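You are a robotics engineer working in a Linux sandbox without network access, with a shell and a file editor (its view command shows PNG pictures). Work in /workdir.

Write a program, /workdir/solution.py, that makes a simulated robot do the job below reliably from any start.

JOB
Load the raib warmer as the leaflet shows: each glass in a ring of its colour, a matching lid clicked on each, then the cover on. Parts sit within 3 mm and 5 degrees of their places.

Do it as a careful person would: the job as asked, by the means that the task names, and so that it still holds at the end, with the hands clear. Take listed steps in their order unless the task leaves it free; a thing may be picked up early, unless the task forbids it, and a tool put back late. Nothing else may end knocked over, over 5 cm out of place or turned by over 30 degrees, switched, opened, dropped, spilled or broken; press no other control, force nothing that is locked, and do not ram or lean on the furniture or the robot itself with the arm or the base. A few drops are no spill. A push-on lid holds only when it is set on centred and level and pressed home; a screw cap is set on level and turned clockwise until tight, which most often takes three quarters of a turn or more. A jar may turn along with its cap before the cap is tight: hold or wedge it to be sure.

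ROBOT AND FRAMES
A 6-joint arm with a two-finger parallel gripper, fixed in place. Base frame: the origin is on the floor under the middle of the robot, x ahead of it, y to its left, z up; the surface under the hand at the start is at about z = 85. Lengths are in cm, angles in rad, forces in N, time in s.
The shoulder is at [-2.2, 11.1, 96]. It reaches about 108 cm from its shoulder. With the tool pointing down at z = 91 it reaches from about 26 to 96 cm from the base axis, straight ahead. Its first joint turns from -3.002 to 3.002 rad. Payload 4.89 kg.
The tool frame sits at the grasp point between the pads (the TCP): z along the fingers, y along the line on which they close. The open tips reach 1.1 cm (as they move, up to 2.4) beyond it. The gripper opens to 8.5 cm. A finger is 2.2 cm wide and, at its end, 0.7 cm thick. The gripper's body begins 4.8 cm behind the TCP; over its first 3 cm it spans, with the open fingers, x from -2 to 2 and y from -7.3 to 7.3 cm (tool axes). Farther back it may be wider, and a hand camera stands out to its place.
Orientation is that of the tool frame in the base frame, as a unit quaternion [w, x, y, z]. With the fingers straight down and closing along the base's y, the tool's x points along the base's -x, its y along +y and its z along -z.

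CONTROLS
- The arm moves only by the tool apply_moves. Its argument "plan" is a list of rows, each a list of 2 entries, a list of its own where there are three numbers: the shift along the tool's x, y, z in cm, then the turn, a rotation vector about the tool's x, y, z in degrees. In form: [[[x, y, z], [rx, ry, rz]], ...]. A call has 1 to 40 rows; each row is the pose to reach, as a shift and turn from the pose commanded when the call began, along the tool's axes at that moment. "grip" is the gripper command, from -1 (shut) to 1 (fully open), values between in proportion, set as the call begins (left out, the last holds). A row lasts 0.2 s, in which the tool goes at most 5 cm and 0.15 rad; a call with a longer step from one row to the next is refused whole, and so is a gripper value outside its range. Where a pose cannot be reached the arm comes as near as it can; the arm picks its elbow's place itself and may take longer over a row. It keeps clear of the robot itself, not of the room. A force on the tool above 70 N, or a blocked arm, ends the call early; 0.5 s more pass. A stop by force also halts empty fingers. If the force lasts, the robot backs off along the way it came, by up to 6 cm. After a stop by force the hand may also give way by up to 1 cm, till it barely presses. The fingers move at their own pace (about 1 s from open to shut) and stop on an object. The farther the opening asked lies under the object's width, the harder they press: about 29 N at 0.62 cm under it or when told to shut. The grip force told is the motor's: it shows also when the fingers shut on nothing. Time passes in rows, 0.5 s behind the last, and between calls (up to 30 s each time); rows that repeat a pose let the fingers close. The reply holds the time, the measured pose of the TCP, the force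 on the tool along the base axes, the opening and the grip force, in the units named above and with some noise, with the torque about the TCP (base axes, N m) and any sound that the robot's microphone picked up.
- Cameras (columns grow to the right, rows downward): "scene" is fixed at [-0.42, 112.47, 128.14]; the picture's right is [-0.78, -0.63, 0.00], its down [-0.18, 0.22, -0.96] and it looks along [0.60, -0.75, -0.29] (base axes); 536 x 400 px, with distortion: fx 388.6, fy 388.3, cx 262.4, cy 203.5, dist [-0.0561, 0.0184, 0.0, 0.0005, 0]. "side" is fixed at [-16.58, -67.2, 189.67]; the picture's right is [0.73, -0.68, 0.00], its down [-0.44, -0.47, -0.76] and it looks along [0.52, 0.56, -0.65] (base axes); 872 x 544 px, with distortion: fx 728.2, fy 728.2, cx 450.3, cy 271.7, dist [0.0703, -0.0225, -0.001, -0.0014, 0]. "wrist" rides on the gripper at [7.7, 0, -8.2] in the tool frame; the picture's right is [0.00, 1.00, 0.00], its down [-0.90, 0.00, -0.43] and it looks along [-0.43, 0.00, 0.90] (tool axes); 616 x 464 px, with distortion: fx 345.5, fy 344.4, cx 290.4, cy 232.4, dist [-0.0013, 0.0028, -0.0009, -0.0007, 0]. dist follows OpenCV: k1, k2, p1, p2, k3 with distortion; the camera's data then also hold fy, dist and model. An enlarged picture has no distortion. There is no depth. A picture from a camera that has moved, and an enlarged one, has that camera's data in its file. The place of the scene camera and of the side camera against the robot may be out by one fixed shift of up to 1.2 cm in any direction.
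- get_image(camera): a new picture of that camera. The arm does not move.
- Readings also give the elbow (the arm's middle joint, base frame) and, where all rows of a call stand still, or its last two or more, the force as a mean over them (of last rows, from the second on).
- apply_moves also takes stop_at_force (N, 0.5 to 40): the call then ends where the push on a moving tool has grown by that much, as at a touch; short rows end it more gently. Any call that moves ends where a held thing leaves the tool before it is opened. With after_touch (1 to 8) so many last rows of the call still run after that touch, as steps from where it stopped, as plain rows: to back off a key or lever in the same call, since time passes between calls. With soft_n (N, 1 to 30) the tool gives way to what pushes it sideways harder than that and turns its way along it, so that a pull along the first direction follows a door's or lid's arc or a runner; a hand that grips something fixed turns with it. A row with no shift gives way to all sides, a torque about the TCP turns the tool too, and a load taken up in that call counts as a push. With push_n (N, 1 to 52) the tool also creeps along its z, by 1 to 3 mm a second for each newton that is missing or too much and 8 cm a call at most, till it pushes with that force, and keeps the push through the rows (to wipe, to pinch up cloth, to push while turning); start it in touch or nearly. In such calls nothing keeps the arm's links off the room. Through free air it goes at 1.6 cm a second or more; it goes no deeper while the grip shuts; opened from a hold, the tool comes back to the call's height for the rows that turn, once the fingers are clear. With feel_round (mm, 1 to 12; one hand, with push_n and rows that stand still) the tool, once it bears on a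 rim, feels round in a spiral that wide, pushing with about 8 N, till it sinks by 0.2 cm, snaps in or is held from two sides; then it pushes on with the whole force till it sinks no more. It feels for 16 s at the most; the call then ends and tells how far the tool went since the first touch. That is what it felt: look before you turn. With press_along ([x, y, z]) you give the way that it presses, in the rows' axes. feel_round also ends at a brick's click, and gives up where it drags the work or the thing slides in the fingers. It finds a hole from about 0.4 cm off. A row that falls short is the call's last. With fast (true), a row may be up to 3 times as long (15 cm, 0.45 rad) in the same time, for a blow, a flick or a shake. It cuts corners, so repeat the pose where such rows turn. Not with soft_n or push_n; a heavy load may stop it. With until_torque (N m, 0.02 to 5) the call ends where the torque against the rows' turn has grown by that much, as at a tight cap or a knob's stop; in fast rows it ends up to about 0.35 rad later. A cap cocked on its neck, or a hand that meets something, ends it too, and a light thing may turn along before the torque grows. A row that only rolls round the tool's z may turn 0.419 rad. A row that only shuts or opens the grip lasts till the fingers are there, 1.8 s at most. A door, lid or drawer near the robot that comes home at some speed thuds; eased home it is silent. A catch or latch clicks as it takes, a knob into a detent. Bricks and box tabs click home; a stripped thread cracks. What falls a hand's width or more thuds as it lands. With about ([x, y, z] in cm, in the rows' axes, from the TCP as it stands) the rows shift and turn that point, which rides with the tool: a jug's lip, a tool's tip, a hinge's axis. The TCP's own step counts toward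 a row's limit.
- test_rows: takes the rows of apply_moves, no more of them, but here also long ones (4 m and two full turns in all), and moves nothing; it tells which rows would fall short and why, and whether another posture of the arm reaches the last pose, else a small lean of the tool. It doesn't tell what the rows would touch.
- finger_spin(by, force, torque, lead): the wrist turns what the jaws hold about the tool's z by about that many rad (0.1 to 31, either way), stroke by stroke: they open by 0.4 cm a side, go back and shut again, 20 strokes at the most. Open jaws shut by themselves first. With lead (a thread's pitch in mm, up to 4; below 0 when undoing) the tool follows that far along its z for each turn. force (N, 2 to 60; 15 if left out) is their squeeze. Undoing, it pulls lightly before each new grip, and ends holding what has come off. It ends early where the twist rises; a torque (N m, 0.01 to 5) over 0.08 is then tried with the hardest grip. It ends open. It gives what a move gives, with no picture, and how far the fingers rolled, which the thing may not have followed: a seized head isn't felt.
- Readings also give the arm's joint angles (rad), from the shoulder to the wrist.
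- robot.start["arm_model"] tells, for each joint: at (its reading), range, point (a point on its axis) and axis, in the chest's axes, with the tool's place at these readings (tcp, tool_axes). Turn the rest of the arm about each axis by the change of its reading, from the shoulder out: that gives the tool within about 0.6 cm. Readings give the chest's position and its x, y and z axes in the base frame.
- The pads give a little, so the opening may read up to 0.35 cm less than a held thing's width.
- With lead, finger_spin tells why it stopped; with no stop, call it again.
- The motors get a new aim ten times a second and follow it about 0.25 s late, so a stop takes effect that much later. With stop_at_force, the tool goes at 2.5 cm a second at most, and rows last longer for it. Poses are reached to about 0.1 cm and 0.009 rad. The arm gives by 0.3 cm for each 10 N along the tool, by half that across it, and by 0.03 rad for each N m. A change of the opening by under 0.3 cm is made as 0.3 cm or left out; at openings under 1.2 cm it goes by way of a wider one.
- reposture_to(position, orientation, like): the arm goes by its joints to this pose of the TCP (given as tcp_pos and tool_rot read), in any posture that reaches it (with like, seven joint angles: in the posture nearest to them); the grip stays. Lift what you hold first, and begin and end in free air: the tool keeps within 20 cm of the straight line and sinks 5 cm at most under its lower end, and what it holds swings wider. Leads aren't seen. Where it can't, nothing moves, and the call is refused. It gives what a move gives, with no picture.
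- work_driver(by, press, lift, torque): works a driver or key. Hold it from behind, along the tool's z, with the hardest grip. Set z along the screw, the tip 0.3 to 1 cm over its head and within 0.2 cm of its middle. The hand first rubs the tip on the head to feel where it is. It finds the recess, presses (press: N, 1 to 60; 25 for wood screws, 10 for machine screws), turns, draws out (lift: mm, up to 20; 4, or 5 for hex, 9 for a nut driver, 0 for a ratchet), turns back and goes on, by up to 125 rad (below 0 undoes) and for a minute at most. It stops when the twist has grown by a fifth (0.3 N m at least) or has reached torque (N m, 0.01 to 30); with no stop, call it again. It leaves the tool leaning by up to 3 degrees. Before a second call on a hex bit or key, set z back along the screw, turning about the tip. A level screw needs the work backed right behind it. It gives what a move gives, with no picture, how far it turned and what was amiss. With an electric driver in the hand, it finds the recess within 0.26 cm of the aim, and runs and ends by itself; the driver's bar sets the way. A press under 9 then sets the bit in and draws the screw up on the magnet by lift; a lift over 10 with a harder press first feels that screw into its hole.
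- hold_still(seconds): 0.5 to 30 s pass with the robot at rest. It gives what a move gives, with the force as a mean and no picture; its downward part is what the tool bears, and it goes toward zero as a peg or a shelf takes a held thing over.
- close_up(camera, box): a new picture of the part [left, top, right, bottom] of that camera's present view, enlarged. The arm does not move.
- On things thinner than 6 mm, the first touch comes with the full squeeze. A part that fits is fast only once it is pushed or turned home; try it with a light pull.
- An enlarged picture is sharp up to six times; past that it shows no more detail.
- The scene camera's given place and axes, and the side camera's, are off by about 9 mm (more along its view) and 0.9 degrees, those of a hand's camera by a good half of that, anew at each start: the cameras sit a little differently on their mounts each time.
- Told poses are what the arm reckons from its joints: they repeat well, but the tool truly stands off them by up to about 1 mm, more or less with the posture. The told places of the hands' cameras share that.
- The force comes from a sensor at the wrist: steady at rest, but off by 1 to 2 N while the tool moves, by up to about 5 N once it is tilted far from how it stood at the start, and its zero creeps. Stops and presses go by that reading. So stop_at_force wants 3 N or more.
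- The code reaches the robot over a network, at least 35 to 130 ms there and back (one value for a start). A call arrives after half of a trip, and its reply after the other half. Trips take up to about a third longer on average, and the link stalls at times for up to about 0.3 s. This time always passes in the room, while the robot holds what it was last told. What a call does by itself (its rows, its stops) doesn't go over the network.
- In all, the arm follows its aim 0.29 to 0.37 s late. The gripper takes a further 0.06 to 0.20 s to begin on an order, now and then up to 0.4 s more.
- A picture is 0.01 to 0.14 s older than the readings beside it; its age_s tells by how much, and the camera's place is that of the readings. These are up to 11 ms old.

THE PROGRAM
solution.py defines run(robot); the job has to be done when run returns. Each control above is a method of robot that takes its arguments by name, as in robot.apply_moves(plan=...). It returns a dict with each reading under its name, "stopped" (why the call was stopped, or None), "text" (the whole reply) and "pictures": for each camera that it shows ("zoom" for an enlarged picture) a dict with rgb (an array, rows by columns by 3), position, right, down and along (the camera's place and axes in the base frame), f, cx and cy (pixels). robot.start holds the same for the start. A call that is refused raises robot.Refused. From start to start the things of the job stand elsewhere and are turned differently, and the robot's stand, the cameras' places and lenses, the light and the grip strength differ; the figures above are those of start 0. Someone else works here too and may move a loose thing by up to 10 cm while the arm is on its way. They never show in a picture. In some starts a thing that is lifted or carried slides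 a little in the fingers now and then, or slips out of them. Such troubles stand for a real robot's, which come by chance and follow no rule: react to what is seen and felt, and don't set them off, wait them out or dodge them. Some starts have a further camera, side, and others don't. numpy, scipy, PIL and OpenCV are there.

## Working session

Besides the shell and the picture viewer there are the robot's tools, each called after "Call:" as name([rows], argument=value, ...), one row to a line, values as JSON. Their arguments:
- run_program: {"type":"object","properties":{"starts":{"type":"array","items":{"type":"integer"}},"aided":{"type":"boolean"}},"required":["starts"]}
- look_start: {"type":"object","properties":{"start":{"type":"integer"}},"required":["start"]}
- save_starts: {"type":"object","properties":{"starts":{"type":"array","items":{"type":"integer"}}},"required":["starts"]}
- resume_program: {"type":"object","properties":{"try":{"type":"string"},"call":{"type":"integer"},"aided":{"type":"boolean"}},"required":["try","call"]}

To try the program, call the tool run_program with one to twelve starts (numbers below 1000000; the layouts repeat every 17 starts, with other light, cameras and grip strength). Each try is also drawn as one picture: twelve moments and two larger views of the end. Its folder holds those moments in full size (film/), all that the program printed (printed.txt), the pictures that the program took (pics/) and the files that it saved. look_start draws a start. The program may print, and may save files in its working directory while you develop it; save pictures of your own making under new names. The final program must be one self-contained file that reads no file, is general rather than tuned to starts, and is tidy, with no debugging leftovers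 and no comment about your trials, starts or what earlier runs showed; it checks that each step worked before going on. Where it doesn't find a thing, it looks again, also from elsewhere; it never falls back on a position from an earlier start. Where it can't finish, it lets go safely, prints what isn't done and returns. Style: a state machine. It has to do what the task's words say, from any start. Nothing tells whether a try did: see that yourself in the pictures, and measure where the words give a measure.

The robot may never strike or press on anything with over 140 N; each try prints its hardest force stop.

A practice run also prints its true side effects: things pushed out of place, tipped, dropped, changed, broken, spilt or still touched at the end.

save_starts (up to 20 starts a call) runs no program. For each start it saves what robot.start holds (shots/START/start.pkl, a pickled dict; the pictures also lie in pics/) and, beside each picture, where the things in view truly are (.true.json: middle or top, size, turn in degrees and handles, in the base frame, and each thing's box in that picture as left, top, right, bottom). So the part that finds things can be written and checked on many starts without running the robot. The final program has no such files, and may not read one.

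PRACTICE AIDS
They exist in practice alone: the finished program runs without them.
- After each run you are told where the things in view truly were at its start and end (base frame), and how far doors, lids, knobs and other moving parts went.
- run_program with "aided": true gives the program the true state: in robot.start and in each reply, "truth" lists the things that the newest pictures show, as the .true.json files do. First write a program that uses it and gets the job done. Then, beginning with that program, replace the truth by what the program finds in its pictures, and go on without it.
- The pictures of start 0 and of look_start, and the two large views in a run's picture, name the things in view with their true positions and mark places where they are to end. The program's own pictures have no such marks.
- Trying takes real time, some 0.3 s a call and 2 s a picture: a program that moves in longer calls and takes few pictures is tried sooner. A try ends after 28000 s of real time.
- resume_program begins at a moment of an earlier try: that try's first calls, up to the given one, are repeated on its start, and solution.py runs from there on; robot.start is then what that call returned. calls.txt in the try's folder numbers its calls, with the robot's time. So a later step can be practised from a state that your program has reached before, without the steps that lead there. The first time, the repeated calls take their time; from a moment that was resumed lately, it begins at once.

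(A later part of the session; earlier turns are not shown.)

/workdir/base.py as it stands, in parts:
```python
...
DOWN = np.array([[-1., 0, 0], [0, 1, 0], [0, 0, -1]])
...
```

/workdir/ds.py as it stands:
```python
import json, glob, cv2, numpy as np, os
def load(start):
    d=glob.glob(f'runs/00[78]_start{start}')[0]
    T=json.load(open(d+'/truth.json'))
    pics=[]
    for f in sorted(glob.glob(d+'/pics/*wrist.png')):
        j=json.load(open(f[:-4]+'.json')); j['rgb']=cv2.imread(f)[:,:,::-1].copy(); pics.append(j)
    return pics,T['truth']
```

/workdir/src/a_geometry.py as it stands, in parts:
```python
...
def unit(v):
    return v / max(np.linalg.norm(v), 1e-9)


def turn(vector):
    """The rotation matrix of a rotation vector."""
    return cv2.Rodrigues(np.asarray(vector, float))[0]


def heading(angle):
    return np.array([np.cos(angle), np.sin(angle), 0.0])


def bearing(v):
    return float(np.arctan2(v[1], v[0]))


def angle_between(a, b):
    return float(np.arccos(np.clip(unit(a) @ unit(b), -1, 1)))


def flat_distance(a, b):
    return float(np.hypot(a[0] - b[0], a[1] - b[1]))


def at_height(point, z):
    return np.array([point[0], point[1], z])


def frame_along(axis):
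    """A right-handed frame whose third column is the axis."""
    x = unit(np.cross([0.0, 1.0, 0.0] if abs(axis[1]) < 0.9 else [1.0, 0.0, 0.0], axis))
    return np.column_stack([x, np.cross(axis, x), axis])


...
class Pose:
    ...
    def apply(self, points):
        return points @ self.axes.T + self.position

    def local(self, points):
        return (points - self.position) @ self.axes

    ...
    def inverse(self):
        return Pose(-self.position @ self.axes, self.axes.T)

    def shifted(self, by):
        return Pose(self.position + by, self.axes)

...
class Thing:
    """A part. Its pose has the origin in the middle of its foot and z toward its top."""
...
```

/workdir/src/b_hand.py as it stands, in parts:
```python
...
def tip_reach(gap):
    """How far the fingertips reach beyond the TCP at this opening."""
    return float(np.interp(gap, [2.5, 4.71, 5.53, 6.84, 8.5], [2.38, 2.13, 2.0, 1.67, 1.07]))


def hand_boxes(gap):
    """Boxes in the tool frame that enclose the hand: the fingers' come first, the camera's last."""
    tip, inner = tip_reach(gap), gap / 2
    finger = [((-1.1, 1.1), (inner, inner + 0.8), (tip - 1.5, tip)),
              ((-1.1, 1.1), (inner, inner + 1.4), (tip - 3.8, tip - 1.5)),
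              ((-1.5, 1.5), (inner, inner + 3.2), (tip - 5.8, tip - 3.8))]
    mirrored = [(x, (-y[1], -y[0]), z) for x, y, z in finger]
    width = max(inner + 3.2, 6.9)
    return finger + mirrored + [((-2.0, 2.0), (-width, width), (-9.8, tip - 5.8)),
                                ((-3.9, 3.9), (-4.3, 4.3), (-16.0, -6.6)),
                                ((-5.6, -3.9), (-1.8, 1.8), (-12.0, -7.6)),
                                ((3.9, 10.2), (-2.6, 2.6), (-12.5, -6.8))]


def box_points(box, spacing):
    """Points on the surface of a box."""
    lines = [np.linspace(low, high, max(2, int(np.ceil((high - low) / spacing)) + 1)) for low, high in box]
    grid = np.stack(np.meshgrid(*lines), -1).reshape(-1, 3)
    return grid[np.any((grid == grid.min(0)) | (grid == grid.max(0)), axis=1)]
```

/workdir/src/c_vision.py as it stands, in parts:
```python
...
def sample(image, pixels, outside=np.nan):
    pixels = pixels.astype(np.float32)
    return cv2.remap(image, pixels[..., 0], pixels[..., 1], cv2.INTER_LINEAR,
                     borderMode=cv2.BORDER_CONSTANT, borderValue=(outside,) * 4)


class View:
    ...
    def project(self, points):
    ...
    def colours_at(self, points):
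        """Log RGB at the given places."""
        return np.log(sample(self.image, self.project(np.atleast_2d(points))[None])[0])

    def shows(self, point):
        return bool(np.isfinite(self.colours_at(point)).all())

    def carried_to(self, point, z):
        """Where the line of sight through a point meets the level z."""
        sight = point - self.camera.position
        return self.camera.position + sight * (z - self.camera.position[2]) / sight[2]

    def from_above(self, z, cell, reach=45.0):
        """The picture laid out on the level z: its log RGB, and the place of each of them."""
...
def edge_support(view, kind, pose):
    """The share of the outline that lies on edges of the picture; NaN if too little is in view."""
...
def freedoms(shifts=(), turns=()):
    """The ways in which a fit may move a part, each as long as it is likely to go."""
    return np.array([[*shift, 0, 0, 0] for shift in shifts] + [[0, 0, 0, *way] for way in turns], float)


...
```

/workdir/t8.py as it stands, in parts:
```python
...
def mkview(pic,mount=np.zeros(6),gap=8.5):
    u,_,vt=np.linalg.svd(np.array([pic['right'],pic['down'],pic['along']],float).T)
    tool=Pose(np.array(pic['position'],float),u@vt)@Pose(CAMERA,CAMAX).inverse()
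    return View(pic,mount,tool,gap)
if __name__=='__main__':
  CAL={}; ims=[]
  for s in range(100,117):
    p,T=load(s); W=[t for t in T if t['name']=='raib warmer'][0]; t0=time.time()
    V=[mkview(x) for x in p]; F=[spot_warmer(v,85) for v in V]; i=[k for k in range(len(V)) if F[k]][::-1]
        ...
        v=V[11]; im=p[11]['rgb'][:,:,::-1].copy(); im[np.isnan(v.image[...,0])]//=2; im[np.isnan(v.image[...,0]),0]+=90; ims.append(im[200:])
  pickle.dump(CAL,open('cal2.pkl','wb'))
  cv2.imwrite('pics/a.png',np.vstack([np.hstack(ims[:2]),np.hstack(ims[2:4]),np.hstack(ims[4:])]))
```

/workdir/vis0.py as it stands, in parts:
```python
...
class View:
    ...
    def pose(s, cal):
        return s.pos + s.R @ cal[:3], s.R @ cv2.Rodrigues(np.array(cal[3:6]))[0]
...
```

View /workdir/pics/a.png

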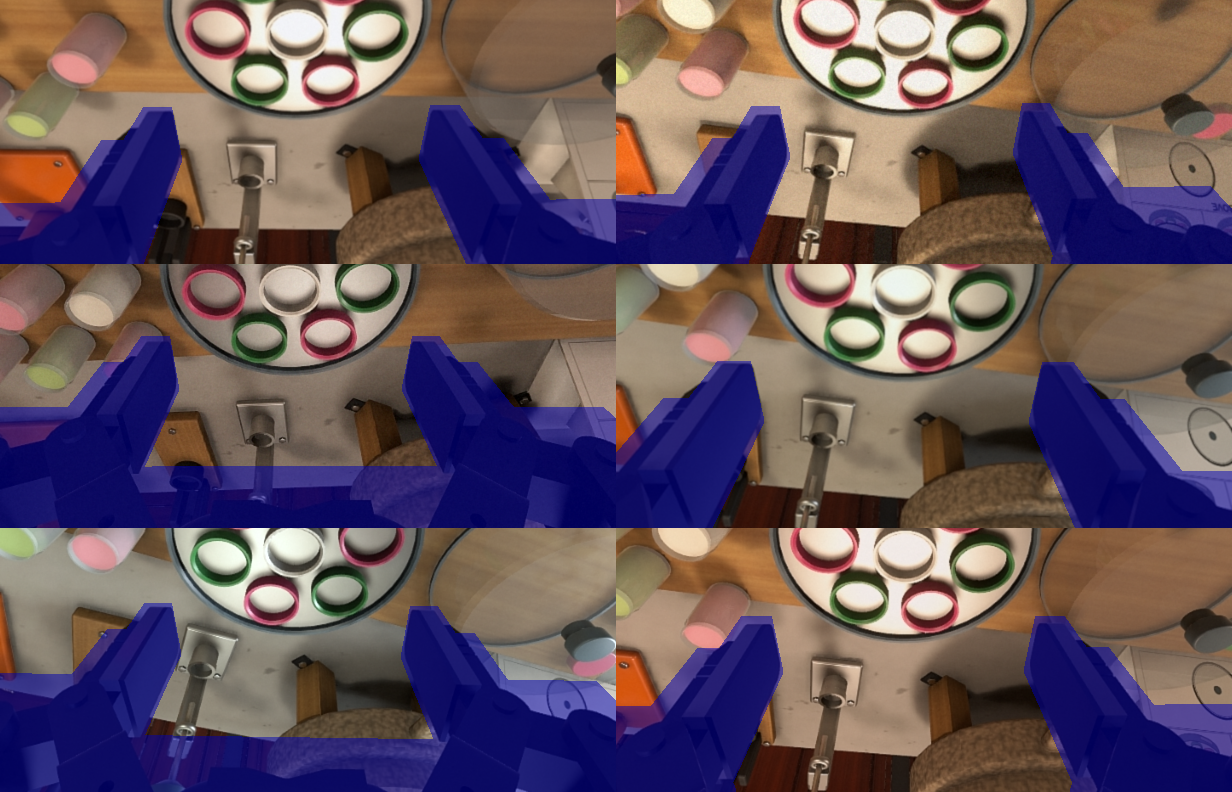

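```bash
cd /workdir && sed -i 's/(tip - 1.5, tip))/(tip - 1.0, tip))/; s/(tip - 3.8, tip - 1.5))/(tip - 3.8, tip - 1.0))/' src/b_hand.py && cat > src/d_find.py <<'EOF'


# ---------------------------------------------------------------- the counter and the board

def tints(colours):
    """Log RGB as redness, blueness and brightness."""
    red, green, blue = np.moveaxis(colours, -1, 0)
    return red - green, blue - green, green


def counter_colour(views):
    """The log RGB of the grey counter, against which all colours are told."""
    colours = np.log(np.vstack([view.image[::4, ::4].reshape(-1, 3) for view in views]))
    red, blue, bright = tints(colours)
    return np.median(colours[(np.abs(red - 0.1) < 0.14) & (np.abs(blue + 0.13) < 0.13) & (bright > 4.6)], axis=0)


def best_run(values):
    """The sum, first index and end of the stretch of the values with the greatest sum."""
    sums = np.r_[0, np.cumsum(values)]
    gains = sums - np.minimum.accumulate(sums)
    end = int(gains.argmax())
    return gains[end], int(sums[:end + 1].argmin()), end


class Ground:
    """A map of where the pictures showed bare counter, the wooden board, or something else."""
    CELL = 0.5

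    def __init__(self, warmer, white):
        self.white = white
        self.counter = warmer.pose.position[2] - BOARD_THICKNESS
        self.centre = at_height(warmer.pose.position, self.counter)
        steps = np.arange(-75, 75, self.CELL)
        x, y = np.meshgrid(steps, steps)
        self.places = np.dstack([x, y, 0 * x]) + self.centre
        self.seen, self.wood, self.bare = (np.zeros(x.shape, bool) for _ in range(3))
        self.board, self.board_half = None, None

    def add(self, view):
        sight = self.places - view.camera.position
        steep = np.hypot(sight[..., 0], sight[..., 1]) < -1.2 * sight[..., 2]
        red, blue, bright = tints(np.log(sample(view.image, view.project(self.places))) - self.white)
        self.seen |= steep & np.isfinite(red)
        self.bare |= steep & (np.hypot(red, blue) < 0.09) & (np.abs(bright + 0.15) < 0.45)
        red, blue, bright = tints(np.log(sample(view.image, view.project(self.places + UP * BOARD_THICKNESS))) - self.white)
        self.wood |= steep & (np.abs(red - 0.24) < 0.13) & (np.abs(blue + 0.35) < 0.15) & (bright > -1.1)

    def fit_board(self):
        """Fits the rectangle of the board; its x axis runs along it."""
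        offsets = self.places - self.centre
        under_warmer = np.hypot(offsets[..., 0], offsets[..., 1]) < SIZE['warmer'][0] + 1
        used = (self.wood | self.bare) & ~under_warmer
        points, votes = offsets[used], np.where(self.wood[used] & ~self.bare[used], 1.0, -0.7)

        def stretch(direction, chosen):
            bins = np.round((points[chosen] @ direction + 110) / 0.25).astype(int)
            total, first, end = best_run(np.bincount(bins, votes[chosen], 880))
            return total, (first - 0.5) * 0.25 - 110, (end - 0.5) * 0.25 - 110

        def strip(yaw):
            across = heading(yaw + np.pi / 2)
            return stretch(across, np.abs(points @ across) < 24)

        yaw = max(np.radians(np.arange(0, 180, 3)), key=lambda angle: strip(angle)[0])
        yaw = max(yaw + np.radians(np.arange(-3, 3, 0.2)), key=lambda angle: strip(angle)[0])
        _, right, left = strip(yaw)
        sideways = points @ heading(yaw + np.pi / 2)
        _, back, front = stretch(heading(yaw), (sideways > right) & (sideways < left))
        self.board = Pose(self.centre, turn(UP * yaw)) @ Pose(np.array([back + front, right + left, 0]) / 2, np.eye(3))
        self.board_half = np.array([front - back, left - right]) / 2

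    def off_board(self, points):
        """How far points lie outside the board's rectangle; below zero on it."""
        return (np.abs(self.board.local(points)[..., :2]) - self.board_half).max(-1)

    def level(self, point):
        return self.counter + (BOARD_THICKNESS if self.off_board(point) < 0 else 0.0)


# ---------------------------------------------------------------- finding the parts

# Log RGB of a part's top against the counter.
PAINT = {('glass', 'white'): (0.42, 0.42, 0.40), ('glass', 'pink'): (0.43, 0.12, 0.23),
         ('glass', 'green'): (0.18, 0.31, -0.02), ('lid', 'white'): (0.40, 0.41, 0.43),
         ('lid', 'pink'): (0.33, -0.5, -0.1), ('lid', 'green'): (-0.7, -0.05, -0.56),
         ('cover', ''): (-0.45, -0.3, -0.18)}
SIDEWAYS = np.eye(3)[:2]


def face_points(thing):
    """Points of the part at which its colour shows."""
    radius, height = {'glass': (1.0, 5.7), 'lid': (1.5, 1.3), 'cover': (0.9, 10.1)}[thing.kind]
    if thing.kind == 'glass' and thing.tilt > 1.0:
        return thing.pose.apply(np.outer(np.linspace(1.5, 4.5, 9), UP))
    return thing.pose.apply(np.array([at_height(radius * heading(angle), height) for angle in np.arange(9) * 0.7]))


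def paint_misfits(colour, white):
    """How unlike each paint a colour is, allowing for shade, sheen and an overexposed picture."""
    gain, sheen = (v.reshape(-1, 1) for v in np.meshgrid(np.arange(-0.9, 0.35, 0.05), np.arange(0, 0.5, 0.06)))
    misfits = {}
    for key, paint in PAINT.items():
        shown = np.minimum(white + gain + np.log((1 - sheen) * np.exp(paint) + sheen * 1.3), np.log(263))
        misfits[key] = np.min(np.linalg.norm(shown - colour, axis=1) + 0.06 * np.abs(gain[:, 0]) + 0.08 * sheen[:, 0])
    return misfits


def paint_of(thing, views, white):
    """The colour's name that suits the thing best in these views, and its misfit."""
    colours = [view.colours_at(face_points(thing)) for view in views]
    misfits = [paint_misfits(np.nanmedian(c, axis=0), white) for c in colours if np.isfinite(c[:, 0]).sum() > 3]
    if not misfits:
        return '', np.inf
    means = {colour: np.median([m[kind, colour] for m in misfits]) for kind, colour in PAINT if kind == thing.kind}
    return min(means.items(), key=lambda item: item[1])


def blobs(view, ground):
    """Places, on a level just over the counter, of even patches that stand out all round."""
    cell = 0.25
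    colours, places = view.from_above(ground.counter + 4, cell, 36)
    red, blue, bright = tints(colours)
    image = np.dstack([red, blue, 0.6 * bright])
    hidden = np.isnan(red)
    filled = np.nan_to_num(image)
    disc = cv2.getStructuringElement(cv2.MORPH_ELLIPSE, (9, 9)).astype(np.float32)
    smooth = cv2.GaussianBlur(filled, (0, 0), 0.8)
    mean = cv2.filter2D(smooth, -1, disc / disc.sum())
    unevenness = np.sqrt(np.abs(cv2.filter2D(smooth ** 2, -1, disc / disc.sum()) - mean ** 2).sum(2))
    smooth[hidden] = np.nan
    shifts = [np.round(3.2 * heading(angle) / cell).astype(int) for angle in np.arange(12) * np.pi / 6]
    contrasts = np.sort([np.linalg.norm(np.roll(smooth, shift[:2], (0, 1)) - mean, axis=2) for shift in shifts], axis=0)
    score = np.nan_to_num(contrasts[2] + 0 * contrasts[6]) / (unevenness + 0.04)
    score[cv2.dilate(np.uint8(hidden), np.uint8(disc)) > 0] = 0
    peaks = (score > 1.0) & (score == cv2.dilate(score, np.ones((13, 13), np.uint8)))
    return list(zip(score[peaks], places[peaks], np.array([np.median(colours[r - 2:r + 3, c - 2:c + 3], axis=(0, 1))
                                                           for r, c in np.argwhere(peaks)])))


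def ways_of(thing):
    """How a fit may move a part that rests somewhere."""
    shifts = [*SIDEWAYS * 3.0, UP * 0.7]
    if thing.kind == 'lid':
        return freedoms(shifts, SIDEWAYS * 0.3)
    if thing.kind == 'glass' and thing.tilt > 1.0:
        return freedoms(shifts, [UP * 0.5, unit(np.cross(UP, thing.pose.axis)) * 0.05])
    return freedoms(shifts, SIDEWAYS * 0.02)


def guesses(view, place, kinds, ground):
    """The parts that a blob may be."""
    for kind in kinds:
        face = {'glass': 5.9, 'lid': 1.0, 'cover': 10.0}[kind]
        level = ground.level(view.carried_to(place, ground.counter + face + 0.6))
        yield Thing(kind, Pose(view.carried_to(place, level + face) - UP * face, np.eye(3)))
    if 'glass' in kinds:
        middle = view.carried_to(place, ground.level(place) + SIZE['glass'][0])
        for angle in np.arange(8) * np.pi / 4:
            yield Thing('glass', Pose(middle - 3.0 * heading(angle), frame_along(heading(angle))))


def judge(thing, views, ground):
    """The thing with its colour, the views that show it and how well they do."""
    rated = [(edge_support(view, thing.kind, thing.pose), view) for view in views]
    rated = sorted((pair for pair in rated if np.isfinite(pair[0])), key=lambda pair: -pair[0])
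    if not rated:
        return replace(thing, views=[], support=0.0)
    showing = [view for support, view in rated if support > 0.7 * rated[0][0]][:4]
    colour, misfit = paint_of(thing, showing, ground.white)
    support = np.mean([support for support, _ in rated[:3]]) - 3 * max(misfit - 0.08, 0)
    return replace(thing, colour=colour, views=showing, support=float(support))


def nearest_views(views, point, count=4):
    return sorted((view for view in views if view.shows(point)),
                  key=lambda view: np.linalg.norm(view.camera.position - point))[:count]


def find_things(views, ground, wanted=lambda point: True):
    """All glasses, lids and covers that the views show, the best supported first."""
    found, tried = [], []
    spots = [(score, place, colour, view) for view in views for score, place, colour in blobs(view, ground)]
    for _, place, colour, view in sorted(spots, key=lambda spot: -spot[0]):
        kinds = sorted({kind for (kind, _), misfit in paint_misfits(colour, ground.white).items() if misfit < 0.16})
        explained = any(flat_distance(view.carried_to(place, point[2]), point) < 2.0
                        for thing in found if thing.support > 0.7 for point in (thing.top, thing.middle))
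        if explained or not wanted(place):
            continue
        rough = [judge(fit(guess, [view], ways_of(guess), (0.5, 0.4, 0.25, 0.12)), [view], ground)
                 for guess in guesses(view, place, kinds, ground)]
        for guess in sorted(rough, key=lambda thing: -thing.support)[:3]:
            if guess.support > 0.35:
                near = nearest_views(views, guess.middle)
                thing = judge(fit(guess, near, ways_of(guess)), near, ground)
                found.append(judge(fit(thing, thing.views, ways_of(thing), (0.12, 0.08, 0.05)), near, ground))
    kept = []
    for thing in sorted(found, key=lambda thing: -thing.support):
        if thing.support > 0.4 and all(np.linalg.norm(thing.top - other.top) > 3.0 and
                                       np.linalg.norm(thing.middle - other.middle) > 3.0 for other in kept):
            kept.append(thing)
    return kept
EOF
cat > t9.py <<'EOF'
from t8 import *
exec(open('src/d_find.py').read())
import sys
CAL=pickle.load(open('cal2.pkl','rb'))
def tname(t): return t['name'].replace('raib ','').replace('warmer cover','cover')
def evaluate(found,T,off=np.zeros(3),verbose=False):
    used=set(); out=[]
    for t in T:
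        if t['name']=='raib warmer': continue
        c=[f for f in found if f.name==tname(t) and np.linalg.norm(f.middle-off-t['centre'])<1.5]
        if not c: out.append('MISS %s %s tilt %s'%(tname(t),t['centre'],t['tilt'])); continue
        f=c[0]; used.add(id(f)); e=f.middle-off-t['centre']; dt=np.degrees(f.tilt)-t['tilt']
        if verbose or f.support<0.7 or np.abs(e).max()>0.35 or abs(dt)>5: out.append('%s s%.2f n%d e%s tilt %.0f/%s'%(f.name,f.support,len(f.views),e,np.degrees(f.tilt),t['tilt']))
    for f in found:
        if id(f) not in used and f.support>0.5: out.append('FALSE %s s%.2f n%d %s tilt %.0f'%(f.name,f.support,len(f.views),f.middle.round(1),np.degrees(f.tilt)))
    return out
if __name__=='__main__':
  for s in map(int,sys.argv[1:]):
    p,T=load(s); m,wp,wa=CAL[s]; W=Thing('warmer',Pose(wp,wa)); t0=time.time()
    V=[mkview(x,m) for x in p]; g=Ground(W,counter_colour(V[-3:]))
    for v in V[-3:]: g.add(v)
    g.fit_board(); y0=np.degrees(bearing(g.board.axes[:,0]))
    for v in V[:-3]: g.add(v)
    g.fit_board(); t1=time.time()
    found=find_things(V,g,lambda p:g.off_board(p)<20 and flat_distance(p,wp)>11)
    print(s,'board',round(y0,1),round(np.degrees(bearing(g.board.axes[:,0])),1),g.board.position[:2],g.board_half,'t',round(t1-t0,1),round(time.time()-t1,1))
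    off=wp-np.r_[[t for t in T if t['name']=='raib warmer'][0]['centre'][:2],86.2]
    for l in evaluate(found,T,off): print('    ',l)
EOF
python3 t9.py 100 101 102 104 108 2>&1 | grep -v Warn
```

```text
  return _methods._mean(a, axis=axis, dtype=dtype,
  ret = um.true_divide(
100 board 90.8 95.2 [68.26  1.74] [47.12  8.38] t 0.4 21.5
     cover s0.70 n3 e[-0.02  0.02 -0.12] tilt 1/0
     FALSE white lid s0.51 n3 [84.4 44.2 86. ] tilt 6
101 board 90.4 90.4 [53.51 16.15] [47.    6.12] t 0.3 20.1
     pink glass s0.68 n3 e[-0.01 -0.04 -0.05] tilt 0/0
     pink lid s0.62 n3 e[ 0.48  0.33 -0.2 ] tilt 17/0
     green lid s0.78 n2 e[-0.06  0.02 -0.41] tilt 4/0
102 board 89.4 89.6 [69.32 11.21] [47.   11.88] t 0.3 22.0
     FALSE white glass s0.53 n1 [82.  65.5 87.4] tilt 90
     FALSE white glass s0.50 n1 [83.7 60.4 87.1] tilt 90
104 board 90.2 90.2 [69.12 16.6 ] [47.   11.62] t 0.3 19.3
     green glass s0.68 n2 e[ 0.52 -0.07  0.09] tilt 92/90
     green lid s0.44 n2 e[ 0.27  0.14 -0.92] tilt 10/26
108 board 89.8 90.2 [69.16 26.16] [47.   11.62] t 0.3 19.9
     pink glass s0.60 n4 e[-0.04  0.05 -0.54] tilt 92/90
     cover s0.69 n3 e[ 0.01  0.04 -0.15] tilt 1/0
     pink lid s0.66 n1 e[-0.   -0.05 -0.12] tilt 0/0
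```

```bash
cd /workdir && python3 - <<'EOF'
s=open('src/d_find.py').read()
s=s.replace("""self.seen, self.wood, self.bare = (np.zeros(x.shape, bool) for _ in range(3))""","""self.seen, self.wood, self.bare = (np.zeros(x.shape) for _ in range(3))""")
s=s.replace("self.seen |= steep","self.seen += steep").replace("self.bare |= steep","self.bare += steep").replace("self.wood |= steep","self.wood += steep")
s=s.replace("used = (self.wood | self.bare) & ~under_warmer","used = (self.wood + self.bare > 0) & ~under_warmer")
s=s.replace("np.where(self.wood[used] & ~self.bare[used], 1.0, -0.7)","np.where(self.wood[used] >= self.bare[used], 1.0, -0.5)")
open('src/d_find.py','w').write(s)
EOF
cat > t10.py <<'EOF'
from t9 import *
ims=[]
for s in range(100,117):
    p,T=load(s); m,wp,wa=CAL[s]; W=Thing('warmer',Pose(wp,wa))
    V=[mkview(x,m) for x in p]; g=Ground(W,counter_colour(V[-3:]))
    for v in V[-3:]: g.add(v)
    g.fit_board(); y0=np.degrees(bearing(g.board.axes[:,0])); h0=g.board_half
    for v in V[:-3]: g.add(v)
    g.fit_board()
    print(s,'board',round(y0,1),h0,round(np.degrees(bearing(g.board.axes[:,0])),1),g.board.position[:2],g.board_half,wp)
    im=np.uint8(np.dstack([g.bare/(g.seen+1e-9)*255,(g.seen>0)*70,g.wood/(g.seen+1e-9)*255]).clip(0,255)); im[np.abs(g.off_board(g.places))<.25]=255
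    ims.append(im[10:-10,70:-70])
cv2.imwrite('pics/a.png',cv2.resize(np.vstack([np.hstack(ims[:8]),np.hstack(ims[8:16])]),None,fx=1.4,fy=1.4,interpolation=cv2.INTER_NEAREST))
EOF
python3 t10.py
```

```text
100 board 89.8 [67.62 12.  ] 90.2 [69.03  1.71] [47.   11.88] [69.28  1.59 86.15]
101 board 89.6 [67.88 12.12] 90.2 [59.01 16.19] [47.   11.88] [59.26 16.57 86.18]
102 board 89.4 [27.75 12.  ] 90.0 [69.2  11.21] [47. 12.] [69.33 11.59 86.21]
103 board 89.6 [67.38 11.88] 89.8 [67.78 -9.1 ] [47.25 11.88] [68.03 -8.98 86.19]
104 board 89.6 [68.62 12.12] 90.4 [69.24 16.34] [47.25 12.  ] [73.62 15.99 86.32]
105 board 89.8 [70.38 12.  ] 90.2 [79.07 16.06] [47.   11.88] [79.32 16.43 86.14]
106 board 90.4 [69.62 11.88] 90.4 [68.88 26.21] [47. 12.] [69.25 26.58 86.18]
107 board 134.6 [69. 12.] 134.8 [54.91 42.78] [47.12 12.  ] [55.   42.87 86.04]
108 board 89.8 [67.12 12.  ] 90.2 [68.91 26.16] [47.   11.88] [69.16 26.54 86.21]
109 board 89.8 [67.62 12.  ] 90.2 [63.84 11.13] [47.   11.88] [64.09 11.5  86.19]
110 board 89.6 [66.88 12.  ] 90.2 [63.7  11.11] [47.   11.88] [63.95 11.49 86.11]
111 board 89.8 [68.38 12.  ] 90.2 [63.8  26.37] [47.   11.88] [57.55 27.73 86.12]
112 board 89.8 [69.88 12.  ] 90.2 [69.08 21.43] [47.25 12.  ] [69.21 21.55 86.09]
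113 board 89.8 [66.88 12.  ] 90.2 [69.02 26.24] [47.   11.88] [69.26 26.61 86.11]
114 board 89.8 [68.38 12.  ] 90.2 [64.24 16.2 ] [47. 12.] [64.36 16.58 86.28]
115 board 89.0 [66.5  11.88] 89.8 [73.91 25.89] [47.   11.88] [77.16 25.25 86.06]
116 board 89.8 [68.12 12.  ] 90.2 [73.96 11.16] [47. 12.] [74.09 11.54 86.27]
```

View /workdir/pics/a.png

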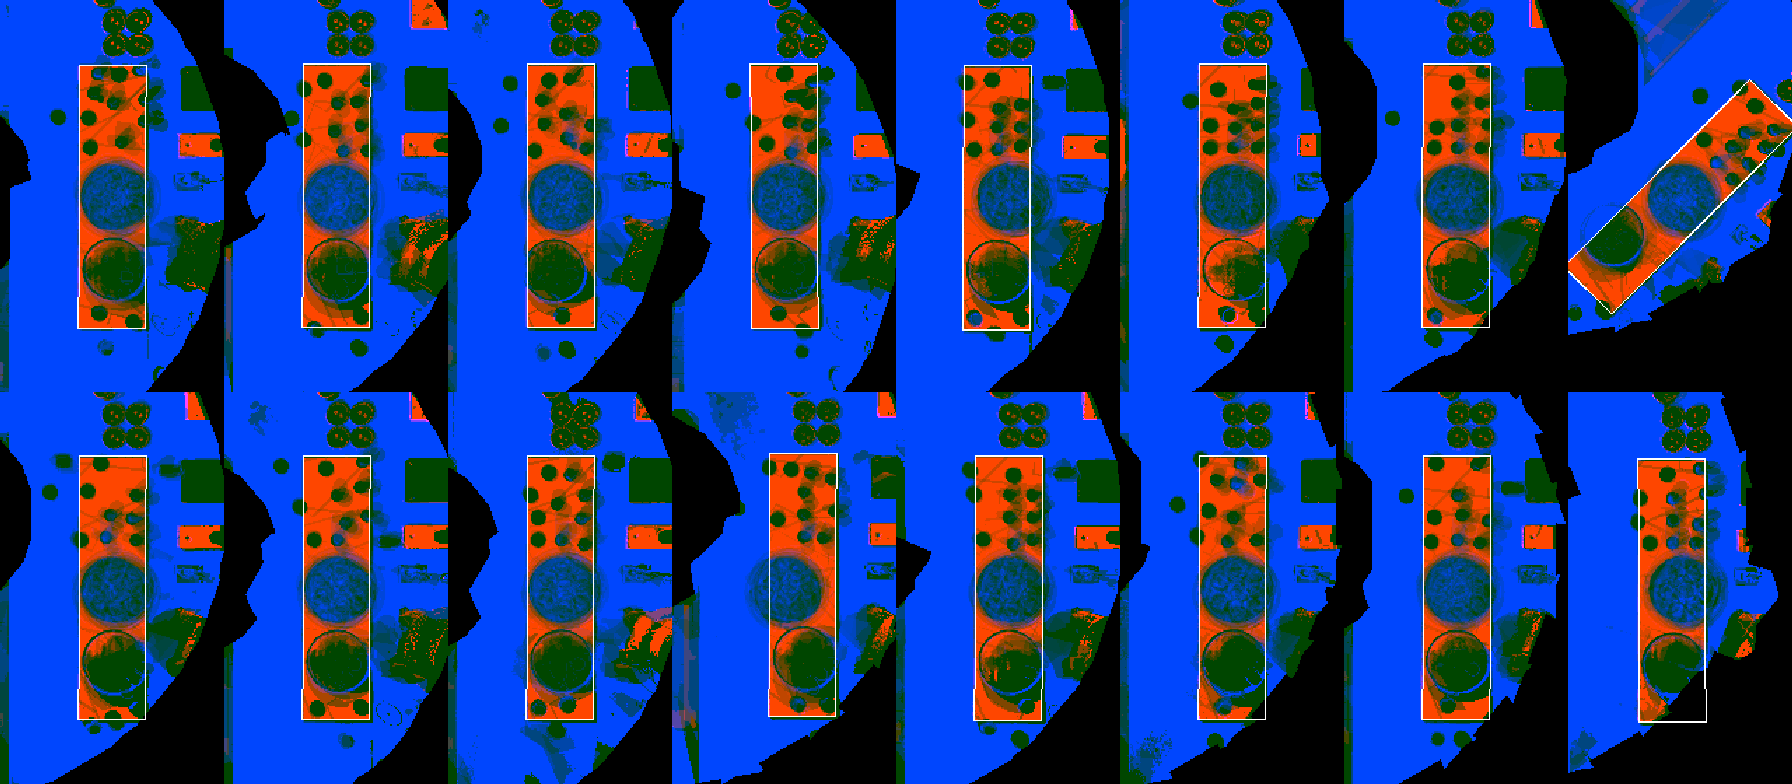

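```bash
cd /workdir && python3 - <<'EOF'
s=open('src/d_find.py').read()
s=s.replace("sums = np.r_[0, np.cumsum(values)]","sums = np.r_[0, np.cumsum(values - 0.01)]")
s=s.replace("""        _, right, left = strip(yaw)
""","""        yaw += np.pi * (heading(yaw + np.pi / 2) @ self.centre < 0)
        _, right, left = strip(yaw)
""").replace("its x axis runs along it.","its x axis runs along it, its y axis away from the robot.")
open('src/d_find.py','w').write(s)
EOF
cat > src/e_arm.py <<'EOF'


# ---------------------------------------------------------------- the arm

UPPER_ARM, FOREARM, SIDE_OFFSET, WRIST_LINK, TOOL_LENGTH = 42.5, 39.2, 13.3, 10.0, 24.2
LONGEST_REACH, ROLL_LIMIT = 80.6, 2.98


class Trouble(Exception):
    """A step did not go as it should."""


class Arm:
    """Moves the tool, and knows which poses the arm reaches with its elbow up."""

    def __init__(self, robot):
        self.robot = robot
        self.shoulder = np.array(robot.start['chest position'], float) + robot.start['arm_model']['point'][0]
        self.take(robot.start)

    def take(self, reply):
        w, x, y, z = reply['tool_rot']
        self.pose = Pose(np.array(reply['tcp_pos'], float), Rotation.from_quat([x, y, z, w]).as_matrix())
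        self.gap = reply['finger_gap']
        self.reply = reply

    def posture(self, pose):
        """First joint, distance and height of the forearm's end, and the wrist's pitch, swing and roll."""
        wrist = pose.position - TOOL_LENGTH * pose.axis - self.shoulder
        swivel = bearing(wrist) - np.arcsin(min(SIDE_OFFSET / np.hypot(wrist[0], wrist[1]), 1.0))
        ahead, left = heading(swivel), heading(swivel + np.pi / 2)
        link = unit(np.cross(pose.axis, left))
        end = wrist - WRIST_LINK * link
        roll = np.arctan2(pose.axes[:, 0] @ np.cross(link, pose.axis), -pose.axes[:, 0] @ link)
        return np.array([swivel, end @ ahead, end[2], np.arctan2(link[2], link @ ahead),
                         angle_between(pose.axis, left), roll])

    def pose_of(self, posture):
        swivel, distance, height, pitch, swing, roll = posture
        ahead, left = heading(swivel), heading(swivel + np.pi / 2)
        link = np.cos(pitch) * ahead + np.sin(pitch) * UP
        axis = np.cos(swing) * left + np.sin(swing) * np.cross(left, link)
        x = np.sin(roll) * np.cross(link, axis) - np.cos(roll) * link
        wrist = self.shoulder + distance * ahead + height * UP + SIDE_OFFSET * left + WRIST_LINK * link
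        return Pose(wrist + TOOL_LENGTH * axis, np.column_stack([x, np.cross(axis, x), axis]))

    def reaches(self, pose):
        _, distance, height, _, swing, roll = self.posture(pose)
        return (distance > 20 and np.hypot(distance, height) < LONGEST_REACH and abs(roll) < ROLL_LIMIT
                and abs(swing - np.pi / 2) < 1.0)

    def drawn_in(self, pose):
        """The pose, drawn toward the robot as far as the arm's length asks."""
        swivel, distance, height = self.posture(pose)[:3]
        return pose.shifted(-max(distance - np.sqrt((LONGEST_REACH + 0.3) ** 2 - height ** 2), 0) * heading(swivel))

    def links(self, pose):
        """Centres of balls, 4.5 cm in radius, that fill the wrist and the forearm."""
        swivel, distance, height, pitch = self.posture(pose)[:4]
        ahead, left = heading(swivel), heading(swivel + np.pi / 2)
        link = np.cos(pitch) * ahead + np.sin(pitch) * UP
        span = np.hypot(distance, height)
        rise = np.arctan2(height, distance) + np.arccos(
            np.clip((span ** 2 + UPPER_ARM ** 2 - FOREARM ** 2) / (2 * span * UPPER_ARM), -1, 1))
        elbow = self.shoulder + UPPER_ARM * (np.cos(rise) * ahead + np.sin(rise) * UP)
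        end = self.shoulder + distance * ahead + height * UP
        corner = end + SIDE_OFFSET * left
        return np.vstack([np.linspace(elbow, end, 10), np.linspace(end - 3 * left, corner, 5),
                          np.linspace(corner - 3 * link, corner + WRIST_LINK * link, 4),
                          np.linspace(corner + WRIST_LINK * link, pose.position - 16 * pose.axis, 3)])

    def follow(self, poses, **options):
        """Goes through the poses, with the rows cut to length. True if nothing stopped the tool."""
        path = [self.pose]
        for pose in poses:
            step = path[-1].inverse() @ pose
            spin = Rotation.from_matrix(step.axes).as_rotvec()
            count = int(max(np.linalg.norm(step.position) / 4.2, np.linalg.norm(spin) / 0.13)) + 1
            path += [path[-1] @ Pose(step.position * share, turn(spin * share))
                     for share in np.arange(1, count + 1) / count]
        for first in range(1, len(path), 22):
            steps = [self.pose.inverse() @ pose for pose in path[first:first + 22]]
            plan = [[step.position.tolist(), Rotation.from_matrix(step.axes).as_rotvec(degrees=True).tolist()]
                    for step in steps]
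            self.take(self.robot.apply_moves(plan=plan, **options))
            if self.reply['stopped']:
                return False
        return True

    def move(self, *poses):
        """Goes through free air, and comes to rest."""
        if not self.follow([*poses, poses[-1]]):
            raise Trouble(f"the arm was stopped ({self.reply['stopped']})")

    def rise(self, by):
        self.move(self.drawn_in(self.pose.shifted(UP * by)))

    def feel_to(self, pose, force):
        """Goes slowly to the pose. True if the tool met something on the way."""
        return not self.follow([pose], stop_at_force=force)

    def travel(self, goal, level, shape):
        """Goes up, across and down to the goal; on the way across, the shape's points stay over the level."""
        first, last = self.posture(self.pose), self.posture(goal)
        count = int(max(np.linalg.norm(goal.position - self.pose.position) / 3.5, np.abs(last - first)[3:].sum() / 0.11))
        path = []
        for share in np.linspace(0, 1, count + 2):
            pose = self.pose_of(first + share * (last - first))
            path.append(self.drawn_in(pose.shifted(UP * max(level - pose.apply(shape)[:, 2].min(), 0))))
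        self.move(*path, goal)

    def set_gap(self, gap):
        self.take(self.robot.apply_moves(plan=[[[0, 0, 0], [0, 0, 0]]], grip=2 * gap / FULL_GAP - 1))

    def heard(self, *sounds):
        return any(line.startswith('heard') and sound in line
                   for line in self.reply['text'].split('\n') for sound in sounds)
EOF
cat > src/f_plan.py <<'EOF'


# ---------------------------------------------------------------- where the hand fits

GRIP_WIDTH = {'glass': 4.6, 'lid': 5.0, 'cover': 3.4}
HOVER = 7.5


def hand_points(gap):
    """Points on the fingers, and on the rest of the hand."""
    boxes = hand_boxes(gap)
    return (np.vstack([box_points(box, 0.8) for box in boxes[:6]]),
            np.vstack([box_points(box, 1.8) for box in boxes[6:]]))


def solids(thing):
    """The thing as cylinders: foot, axis, radius and height."""
    radius, height = SIZE[thing.kind]
    sizes = [(radius, DOME_HEIGHT), (KNOB_RADIUS, height)] if thing.kind == 'cover' else [(radius, height)]
    return [[*thing.pose.position, *thing.pose.axis, *size] for size in sizes]


def rim_points(thing):
    """Points round the foot and the top of a thing."""
    return thing.pose.apply(np.array([at_height(radius * heading(angle), z) for *_, radius, height in solids(thing)
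                                      for z in (0, height) for angle in np.arange(16) * np.pi / 8]))


def gap_to(points, cylinders):
    """The least distance from the points to the cylinders; below zero inside one."""
    offsets = points[:, None] - cylinders[:, :3]
    along = np.einsum('pcx,cx->pc', offsets, cylinders[:, 3:6])
    out = np.sqrt(np.abs(np.einsum('pcx,pcx->pc', offsets, offsets) - along ** 2)) - cylinders[:, 6]
    over = np.abs(along - cylinders[:, 7] / 2) - cylinders[:, 7] / 2
    return np.where((out > 0) & (over > 0), np.hypot(out, over), np.maximum(out, over)).min()


def grasps(thing):
    """Tool poses that take the thing across its axis, each with the angle between the tool and that axis."""
    axis = thing.pose.axis
    level = unit(np.cross(UP, axis)) if thing.tilt > 0.03 else unit(np.cross(axis, [1.0, 0.0, 0.0]))
    base = Pose(thing.pose.position, np.column_stack([np.cross(level, axis), level, axis]))
    tip = tip_reach(GRIP_WIDTH[thing.kind])
    widest = 130 if thing.kind == 'glass' and thing.tilt > 0.7 else 40
    for pitch in np.radians(np.arange(-widest, widest + 1, 5)):
        axes = turn([0, pitch, 0]) @ DOWN
        if thing.kind == 'lid':
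            position = -axes @ [np.clip(-1.2 * pitch, -0.6, 0.6), 0, tip - 0.55]
            position[2] = 0.2 + tip * np.cos(pitch) + 1.1 * abs(np.sin(pitch))
        else:
            height = 4.25 - 0.4 * abs(pitch) if thing.kind == 'glass' else 9.3 + 0.5 * abs(pitch)
            position = UP * height - axes[:, 2] * (tip - 1.2)
        for spin in np.radians(np.arange(0, 360, 10)):
            tool = base @ Pose(np.zeros(3), turn(UP * spin)) @ Pose(position, axes)
            if abs(tool.axes[2, 1]) < 0.2 and angle_between(tool.axis, -UP) < 0.97:
                yield tool, abs(pitch)


class Planner:
    """Chooses among tool poses the one that is in reach and keeps the hand and the arm clearest."""

    def __init__(self, arm, ground, things, gap):
        self.arm, self.ground = arm, ground
        self.cylinders = np.array([solid for thing in things for solid in solids(thing)])
        self.fingers, self.body = hand_points(gap)

    def over_ground(self, points):
        height = points[:, 2] - self.ground.counter
        return np.minimum(height, np.maximum(self.ground.off_board(points), height - BOARD_THICKNESS)).min()

    def shortfall(self, tool):
        """By how much the hand and the arm come nearer to something than they should."""
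        fingers, body, links = tool.apply(self.fingers), tool.apply(self.body), self.arm.links(tool)
        room = [gap_to(fingers, self.cylinders) - 0.5, self.over_ground(fingers) - 0.2,
                gap_to(body, self.cylinders) - 1.0, self.over_ground(body) - 1.0,
                gap_to(links, self.cylinders) - 5.5, self.over_ground(links) - 5.5]
        return -sum(min(gap, 0) for gap in room)

    def overhang(self, tool):
        """How far the hand reaches out behind the board or past its ends, where other things stand."""
        points = self.ground.board.local(tool.apply(np.vstack([self.fingers, self.body])))
        work = self.ground.board.local(tool.position)
        beyond = np.maximum(np.abs(points[:, 0]) - max(self.ground.board_half[0], abs(work[0]) + 2),
                            points[:, 1] - max(self.ground.board_half[1], work[1] + 2))
        return max((beyond - 0.3 * points[:, 2]).max(), 0)

    def best(self, options):
        """Of pairs of tool pose and cost, the best pose and its shortfall."""
        least, choice = np.inf, (None, np.inf)
        for tool, cost in sorted(options, key=lambda option: option[1]):
            if cost >= least:
                break
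            if self.arm.reaches(tool) and self.arm.reaches(tool.shifted(UP * 4)):
                shortfall = self.shortfall(tool)
                cost += 4 * shortfall + 0.4 * self.overhang(tool) + 0.1 * abs(self.arm.posture(tool)[5])
                if cost < least:
                    least, choice = cost, (tool, shortfall)
        return choice
EOF
cat > t11.py <<'EOF'
from t9 import *
for f in ('e_arm','f_plan'): exec(open(f'src/{f}.py').read())
import glob
class R: pass
r=R(); r.start=pickle.load(open('shots/3/start.pkl','rb')); arm=Arm(r)
print(arm.shoulder, arm.posture(arm.pose), r.start['joint angles'], arm.links(arm.pose)[0], r.start['elbow'])
q=Pose(np.array([70,20,90.]),turn([.3,-.4,.1])@turn([0,0,1.])@DOWN); b=arm.pose_of(arm.posture(q)); print(b.position,np.abs(b.axes-q.axes).max())
for s in map(int,sys.argv[1:]):
    p,T=load(s); m,wp,wa=CAL[s]; W=Thing('warmer',Pose(wp,wa))
    V=[mkview(x,m) for x in p]; g=Ground(W,counter_colour(V[-3:]))
    for v in V: g.add(v)
    g.fit_board()
    found=find_things(V,g,lambda p:g.off_board(p)<20 and flat_distance(p,wp)>11)
    off=wp-np.r_[[t for t in T if t['name']=='raib warmer'][0]['centre'][:2],86.2]
    print(s,*evaluate(found,T,off),sep='\n    ')
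    pickle.dump(([(f.kind,f.pose.position,f.pose.axes,f.colour,f.support) for f in found],g.board.position,g.board.axes,g.board_half,g.counter),open(f'pics/found{s}.pkl','wb'))
EOF
(python3 t11.py 100 101 102 103 104 105 106 107 108 > o1.txt 2>&1 &) ; python3 t11.py 109 110 111 112 113 114 115 116 > o2.txt 2>&1; sleep 25; cat o1.txt o2.txt | grep -v -i "warn\|_mean\|divide"
```

```text
[ 6.01  0.02 96.01] [-1.03 36.33 47.12  0.    1.57 -1.03] [-1.035, -0.061, 0.0, 1.511, 1.45, 1.571, -1.037] [  4.69   2.24 138.43] [5.32, 2.6, 138.41]
[70. 20. 90.] 2.220446049250313e-16
100
    cover s0.70 n3 e[-0.02  0.02 -0.12] tilt 1/0
    FALSE white lid s0.51 n3 [84.4 44.2 86. ] tilt 6
101
    pink glass s0.68 n3 e[-0.01 -0.04 -0.05] tilt 0/0
    pink lid s0.62 n3 e[ 0.48  0.33 -0.2 ] tilt 17/0
    FALSE white glass s0.58 n1 [86.  58.1 87.4] tilt 90
102
    FALSE white glass s0.53 n1 [82.  65.5 87.4] tilt 90
    FALSE white glass s0.50 n1 [83.7 60.4 87.1] tilt 90
103
    green glass s0.66 n3 e[-0.22  0.1  -0.03] tilt 1/0
    pink glass s0.63 n3 e[-0.11  0.07 -0.1 ] tilt 1/0
    FALSE white lid s0.63 n2 [84.8 54.4 86. ] tilt 21
    FALSE white glass s0.54 n1 [94.8 44.  87.2] tilt 90
    FALSE white glass s0.52 n1 [94.4 31.2 87.6] tilt 89
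104
    green glass s0.68 n2 e[ 0.52 -0.07  0.09] tilt 92/90
    green lid s0.44 n2 e[ 0.27  0.14 -0.92] tilt 10/26
105
    pink glass s0.68 n2 e[-0.    0.03 -0.11] tilt 1/0
    MISS pink lid [87.4, 58.5, 86.8] tilt 0
106
    cover s0.66 n2 e[-0.05 -0.01 -0.09] tilt 1/0
    MISS pink lid [76.8, 74.2, 86.6] tilt 24
107
    green lid s0.80 n3 e[ 0.15  0.05 -0.44] tilt 20/21
    FALSE white glass s0.52 n1 [84.8 60.  87.2] tilt 88
    FALSE white lid s0.50 n1 [78.5 66.8 85.5] tilt 11
108
    pink glass s0.60 n4 e[-0.04  0.05 -0.54] tilt 92/90
    cover s0.69 n3 e[ 0.01  0.04 -0.15] tilt 1/0
    pink lid s0.66 n1 e[-0.   -0.05 -0.12] tilt 0/0
[ 6.01  0.02 96.01] [-1.03 36.33 47.12  0.    1.57 -1.03] [-1.035, -0.061, 0.0, 1.511, 1.45, 1.571, -1.037] [  4.69   2.24 138.43] [5.32, 2.6, 138.41]
[70. 20. 90.] 2.220446049250313e-16
109
    pink glass s0.44 n4 e[ 0.68 -0.77 -0.64] tilt 90/90
    cover s0.69 n3 e[ 0.04  0.02 -0.09] tilt 0/0
    green lid s0.84 n3 e[-0.04  0.02 -0.49] tilt 13/20
110
    pink glass s0.69 n3 e[ 0.04  0.03 -0.17] tilt 1/0
    MISS green glass [81.5, -32.9, 87.3] tilt 90
    cover s0.69 n4 e[ 0.01  0.   -0.08] tilt 0/0
    FALSE white glass s0.51 n2 [ 81.5 -33.   86.6] tilt 90
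111
    pink lid s0.73 n2 e[ 0.06  0.11 -0.5 ] tilt 6/30
    green lid s0.68 n1 e[0.32 0.77 0.23] tilt 22/0
    FALSE white glass s0.54 n1 [89.4 64.4 86.6] tilt 91
    FALSE white lid s0.50 n1 [91.9 62.8 85.4] tilt 7
112
    MISS green lid [74.8, 62.5, 86.8] tilt 0
    FALSE white glass s0.53 n3 [92.6 16.  87.5] tilt 90
113
    pink lid s0.63 n1 e[-0.37 -0.63 -0.11] tilt 10/0
    MISS green lid [75.4, 74.5, 86.5] tilt 21
    FALSE white glass s0.66 n1 [93.9 59.2 87. ] tilt 92
114
    pink glass s0.69 n3 e[-0.    0.02 -0.12] tilt 86/90
    FALSE white lid s0.53 n2 [98.4  9.2 86.1] tilt 15
    FALSE white glass s0.52 n1 [83.5 50.4 87.4] tilt 90
115
    MISS cover [74.2, 52.0, 91.2] tilt 0
    MISS white lid [66.4, 79.9, 85.6] tilt 0
    MISS pink lid [82.4, 68.5, 86.8] tilt 0
    MISS green lid [74.2, 68.5, 86.8] tilt 0
    FALSE white lid s0.56 n2 [83.5  2.4 85.8] tilt 11
116
    pink glass s0.63 n4 e[ 0.06  0.05 -0.45] tilt 91/90
    pink glass s0.66 n2 e[ 0.6  -0.11 -0.04] tilt 92/90
    FALSE white glass s0.52 n1 [106.1   1.5  88.2] tilt 90
```

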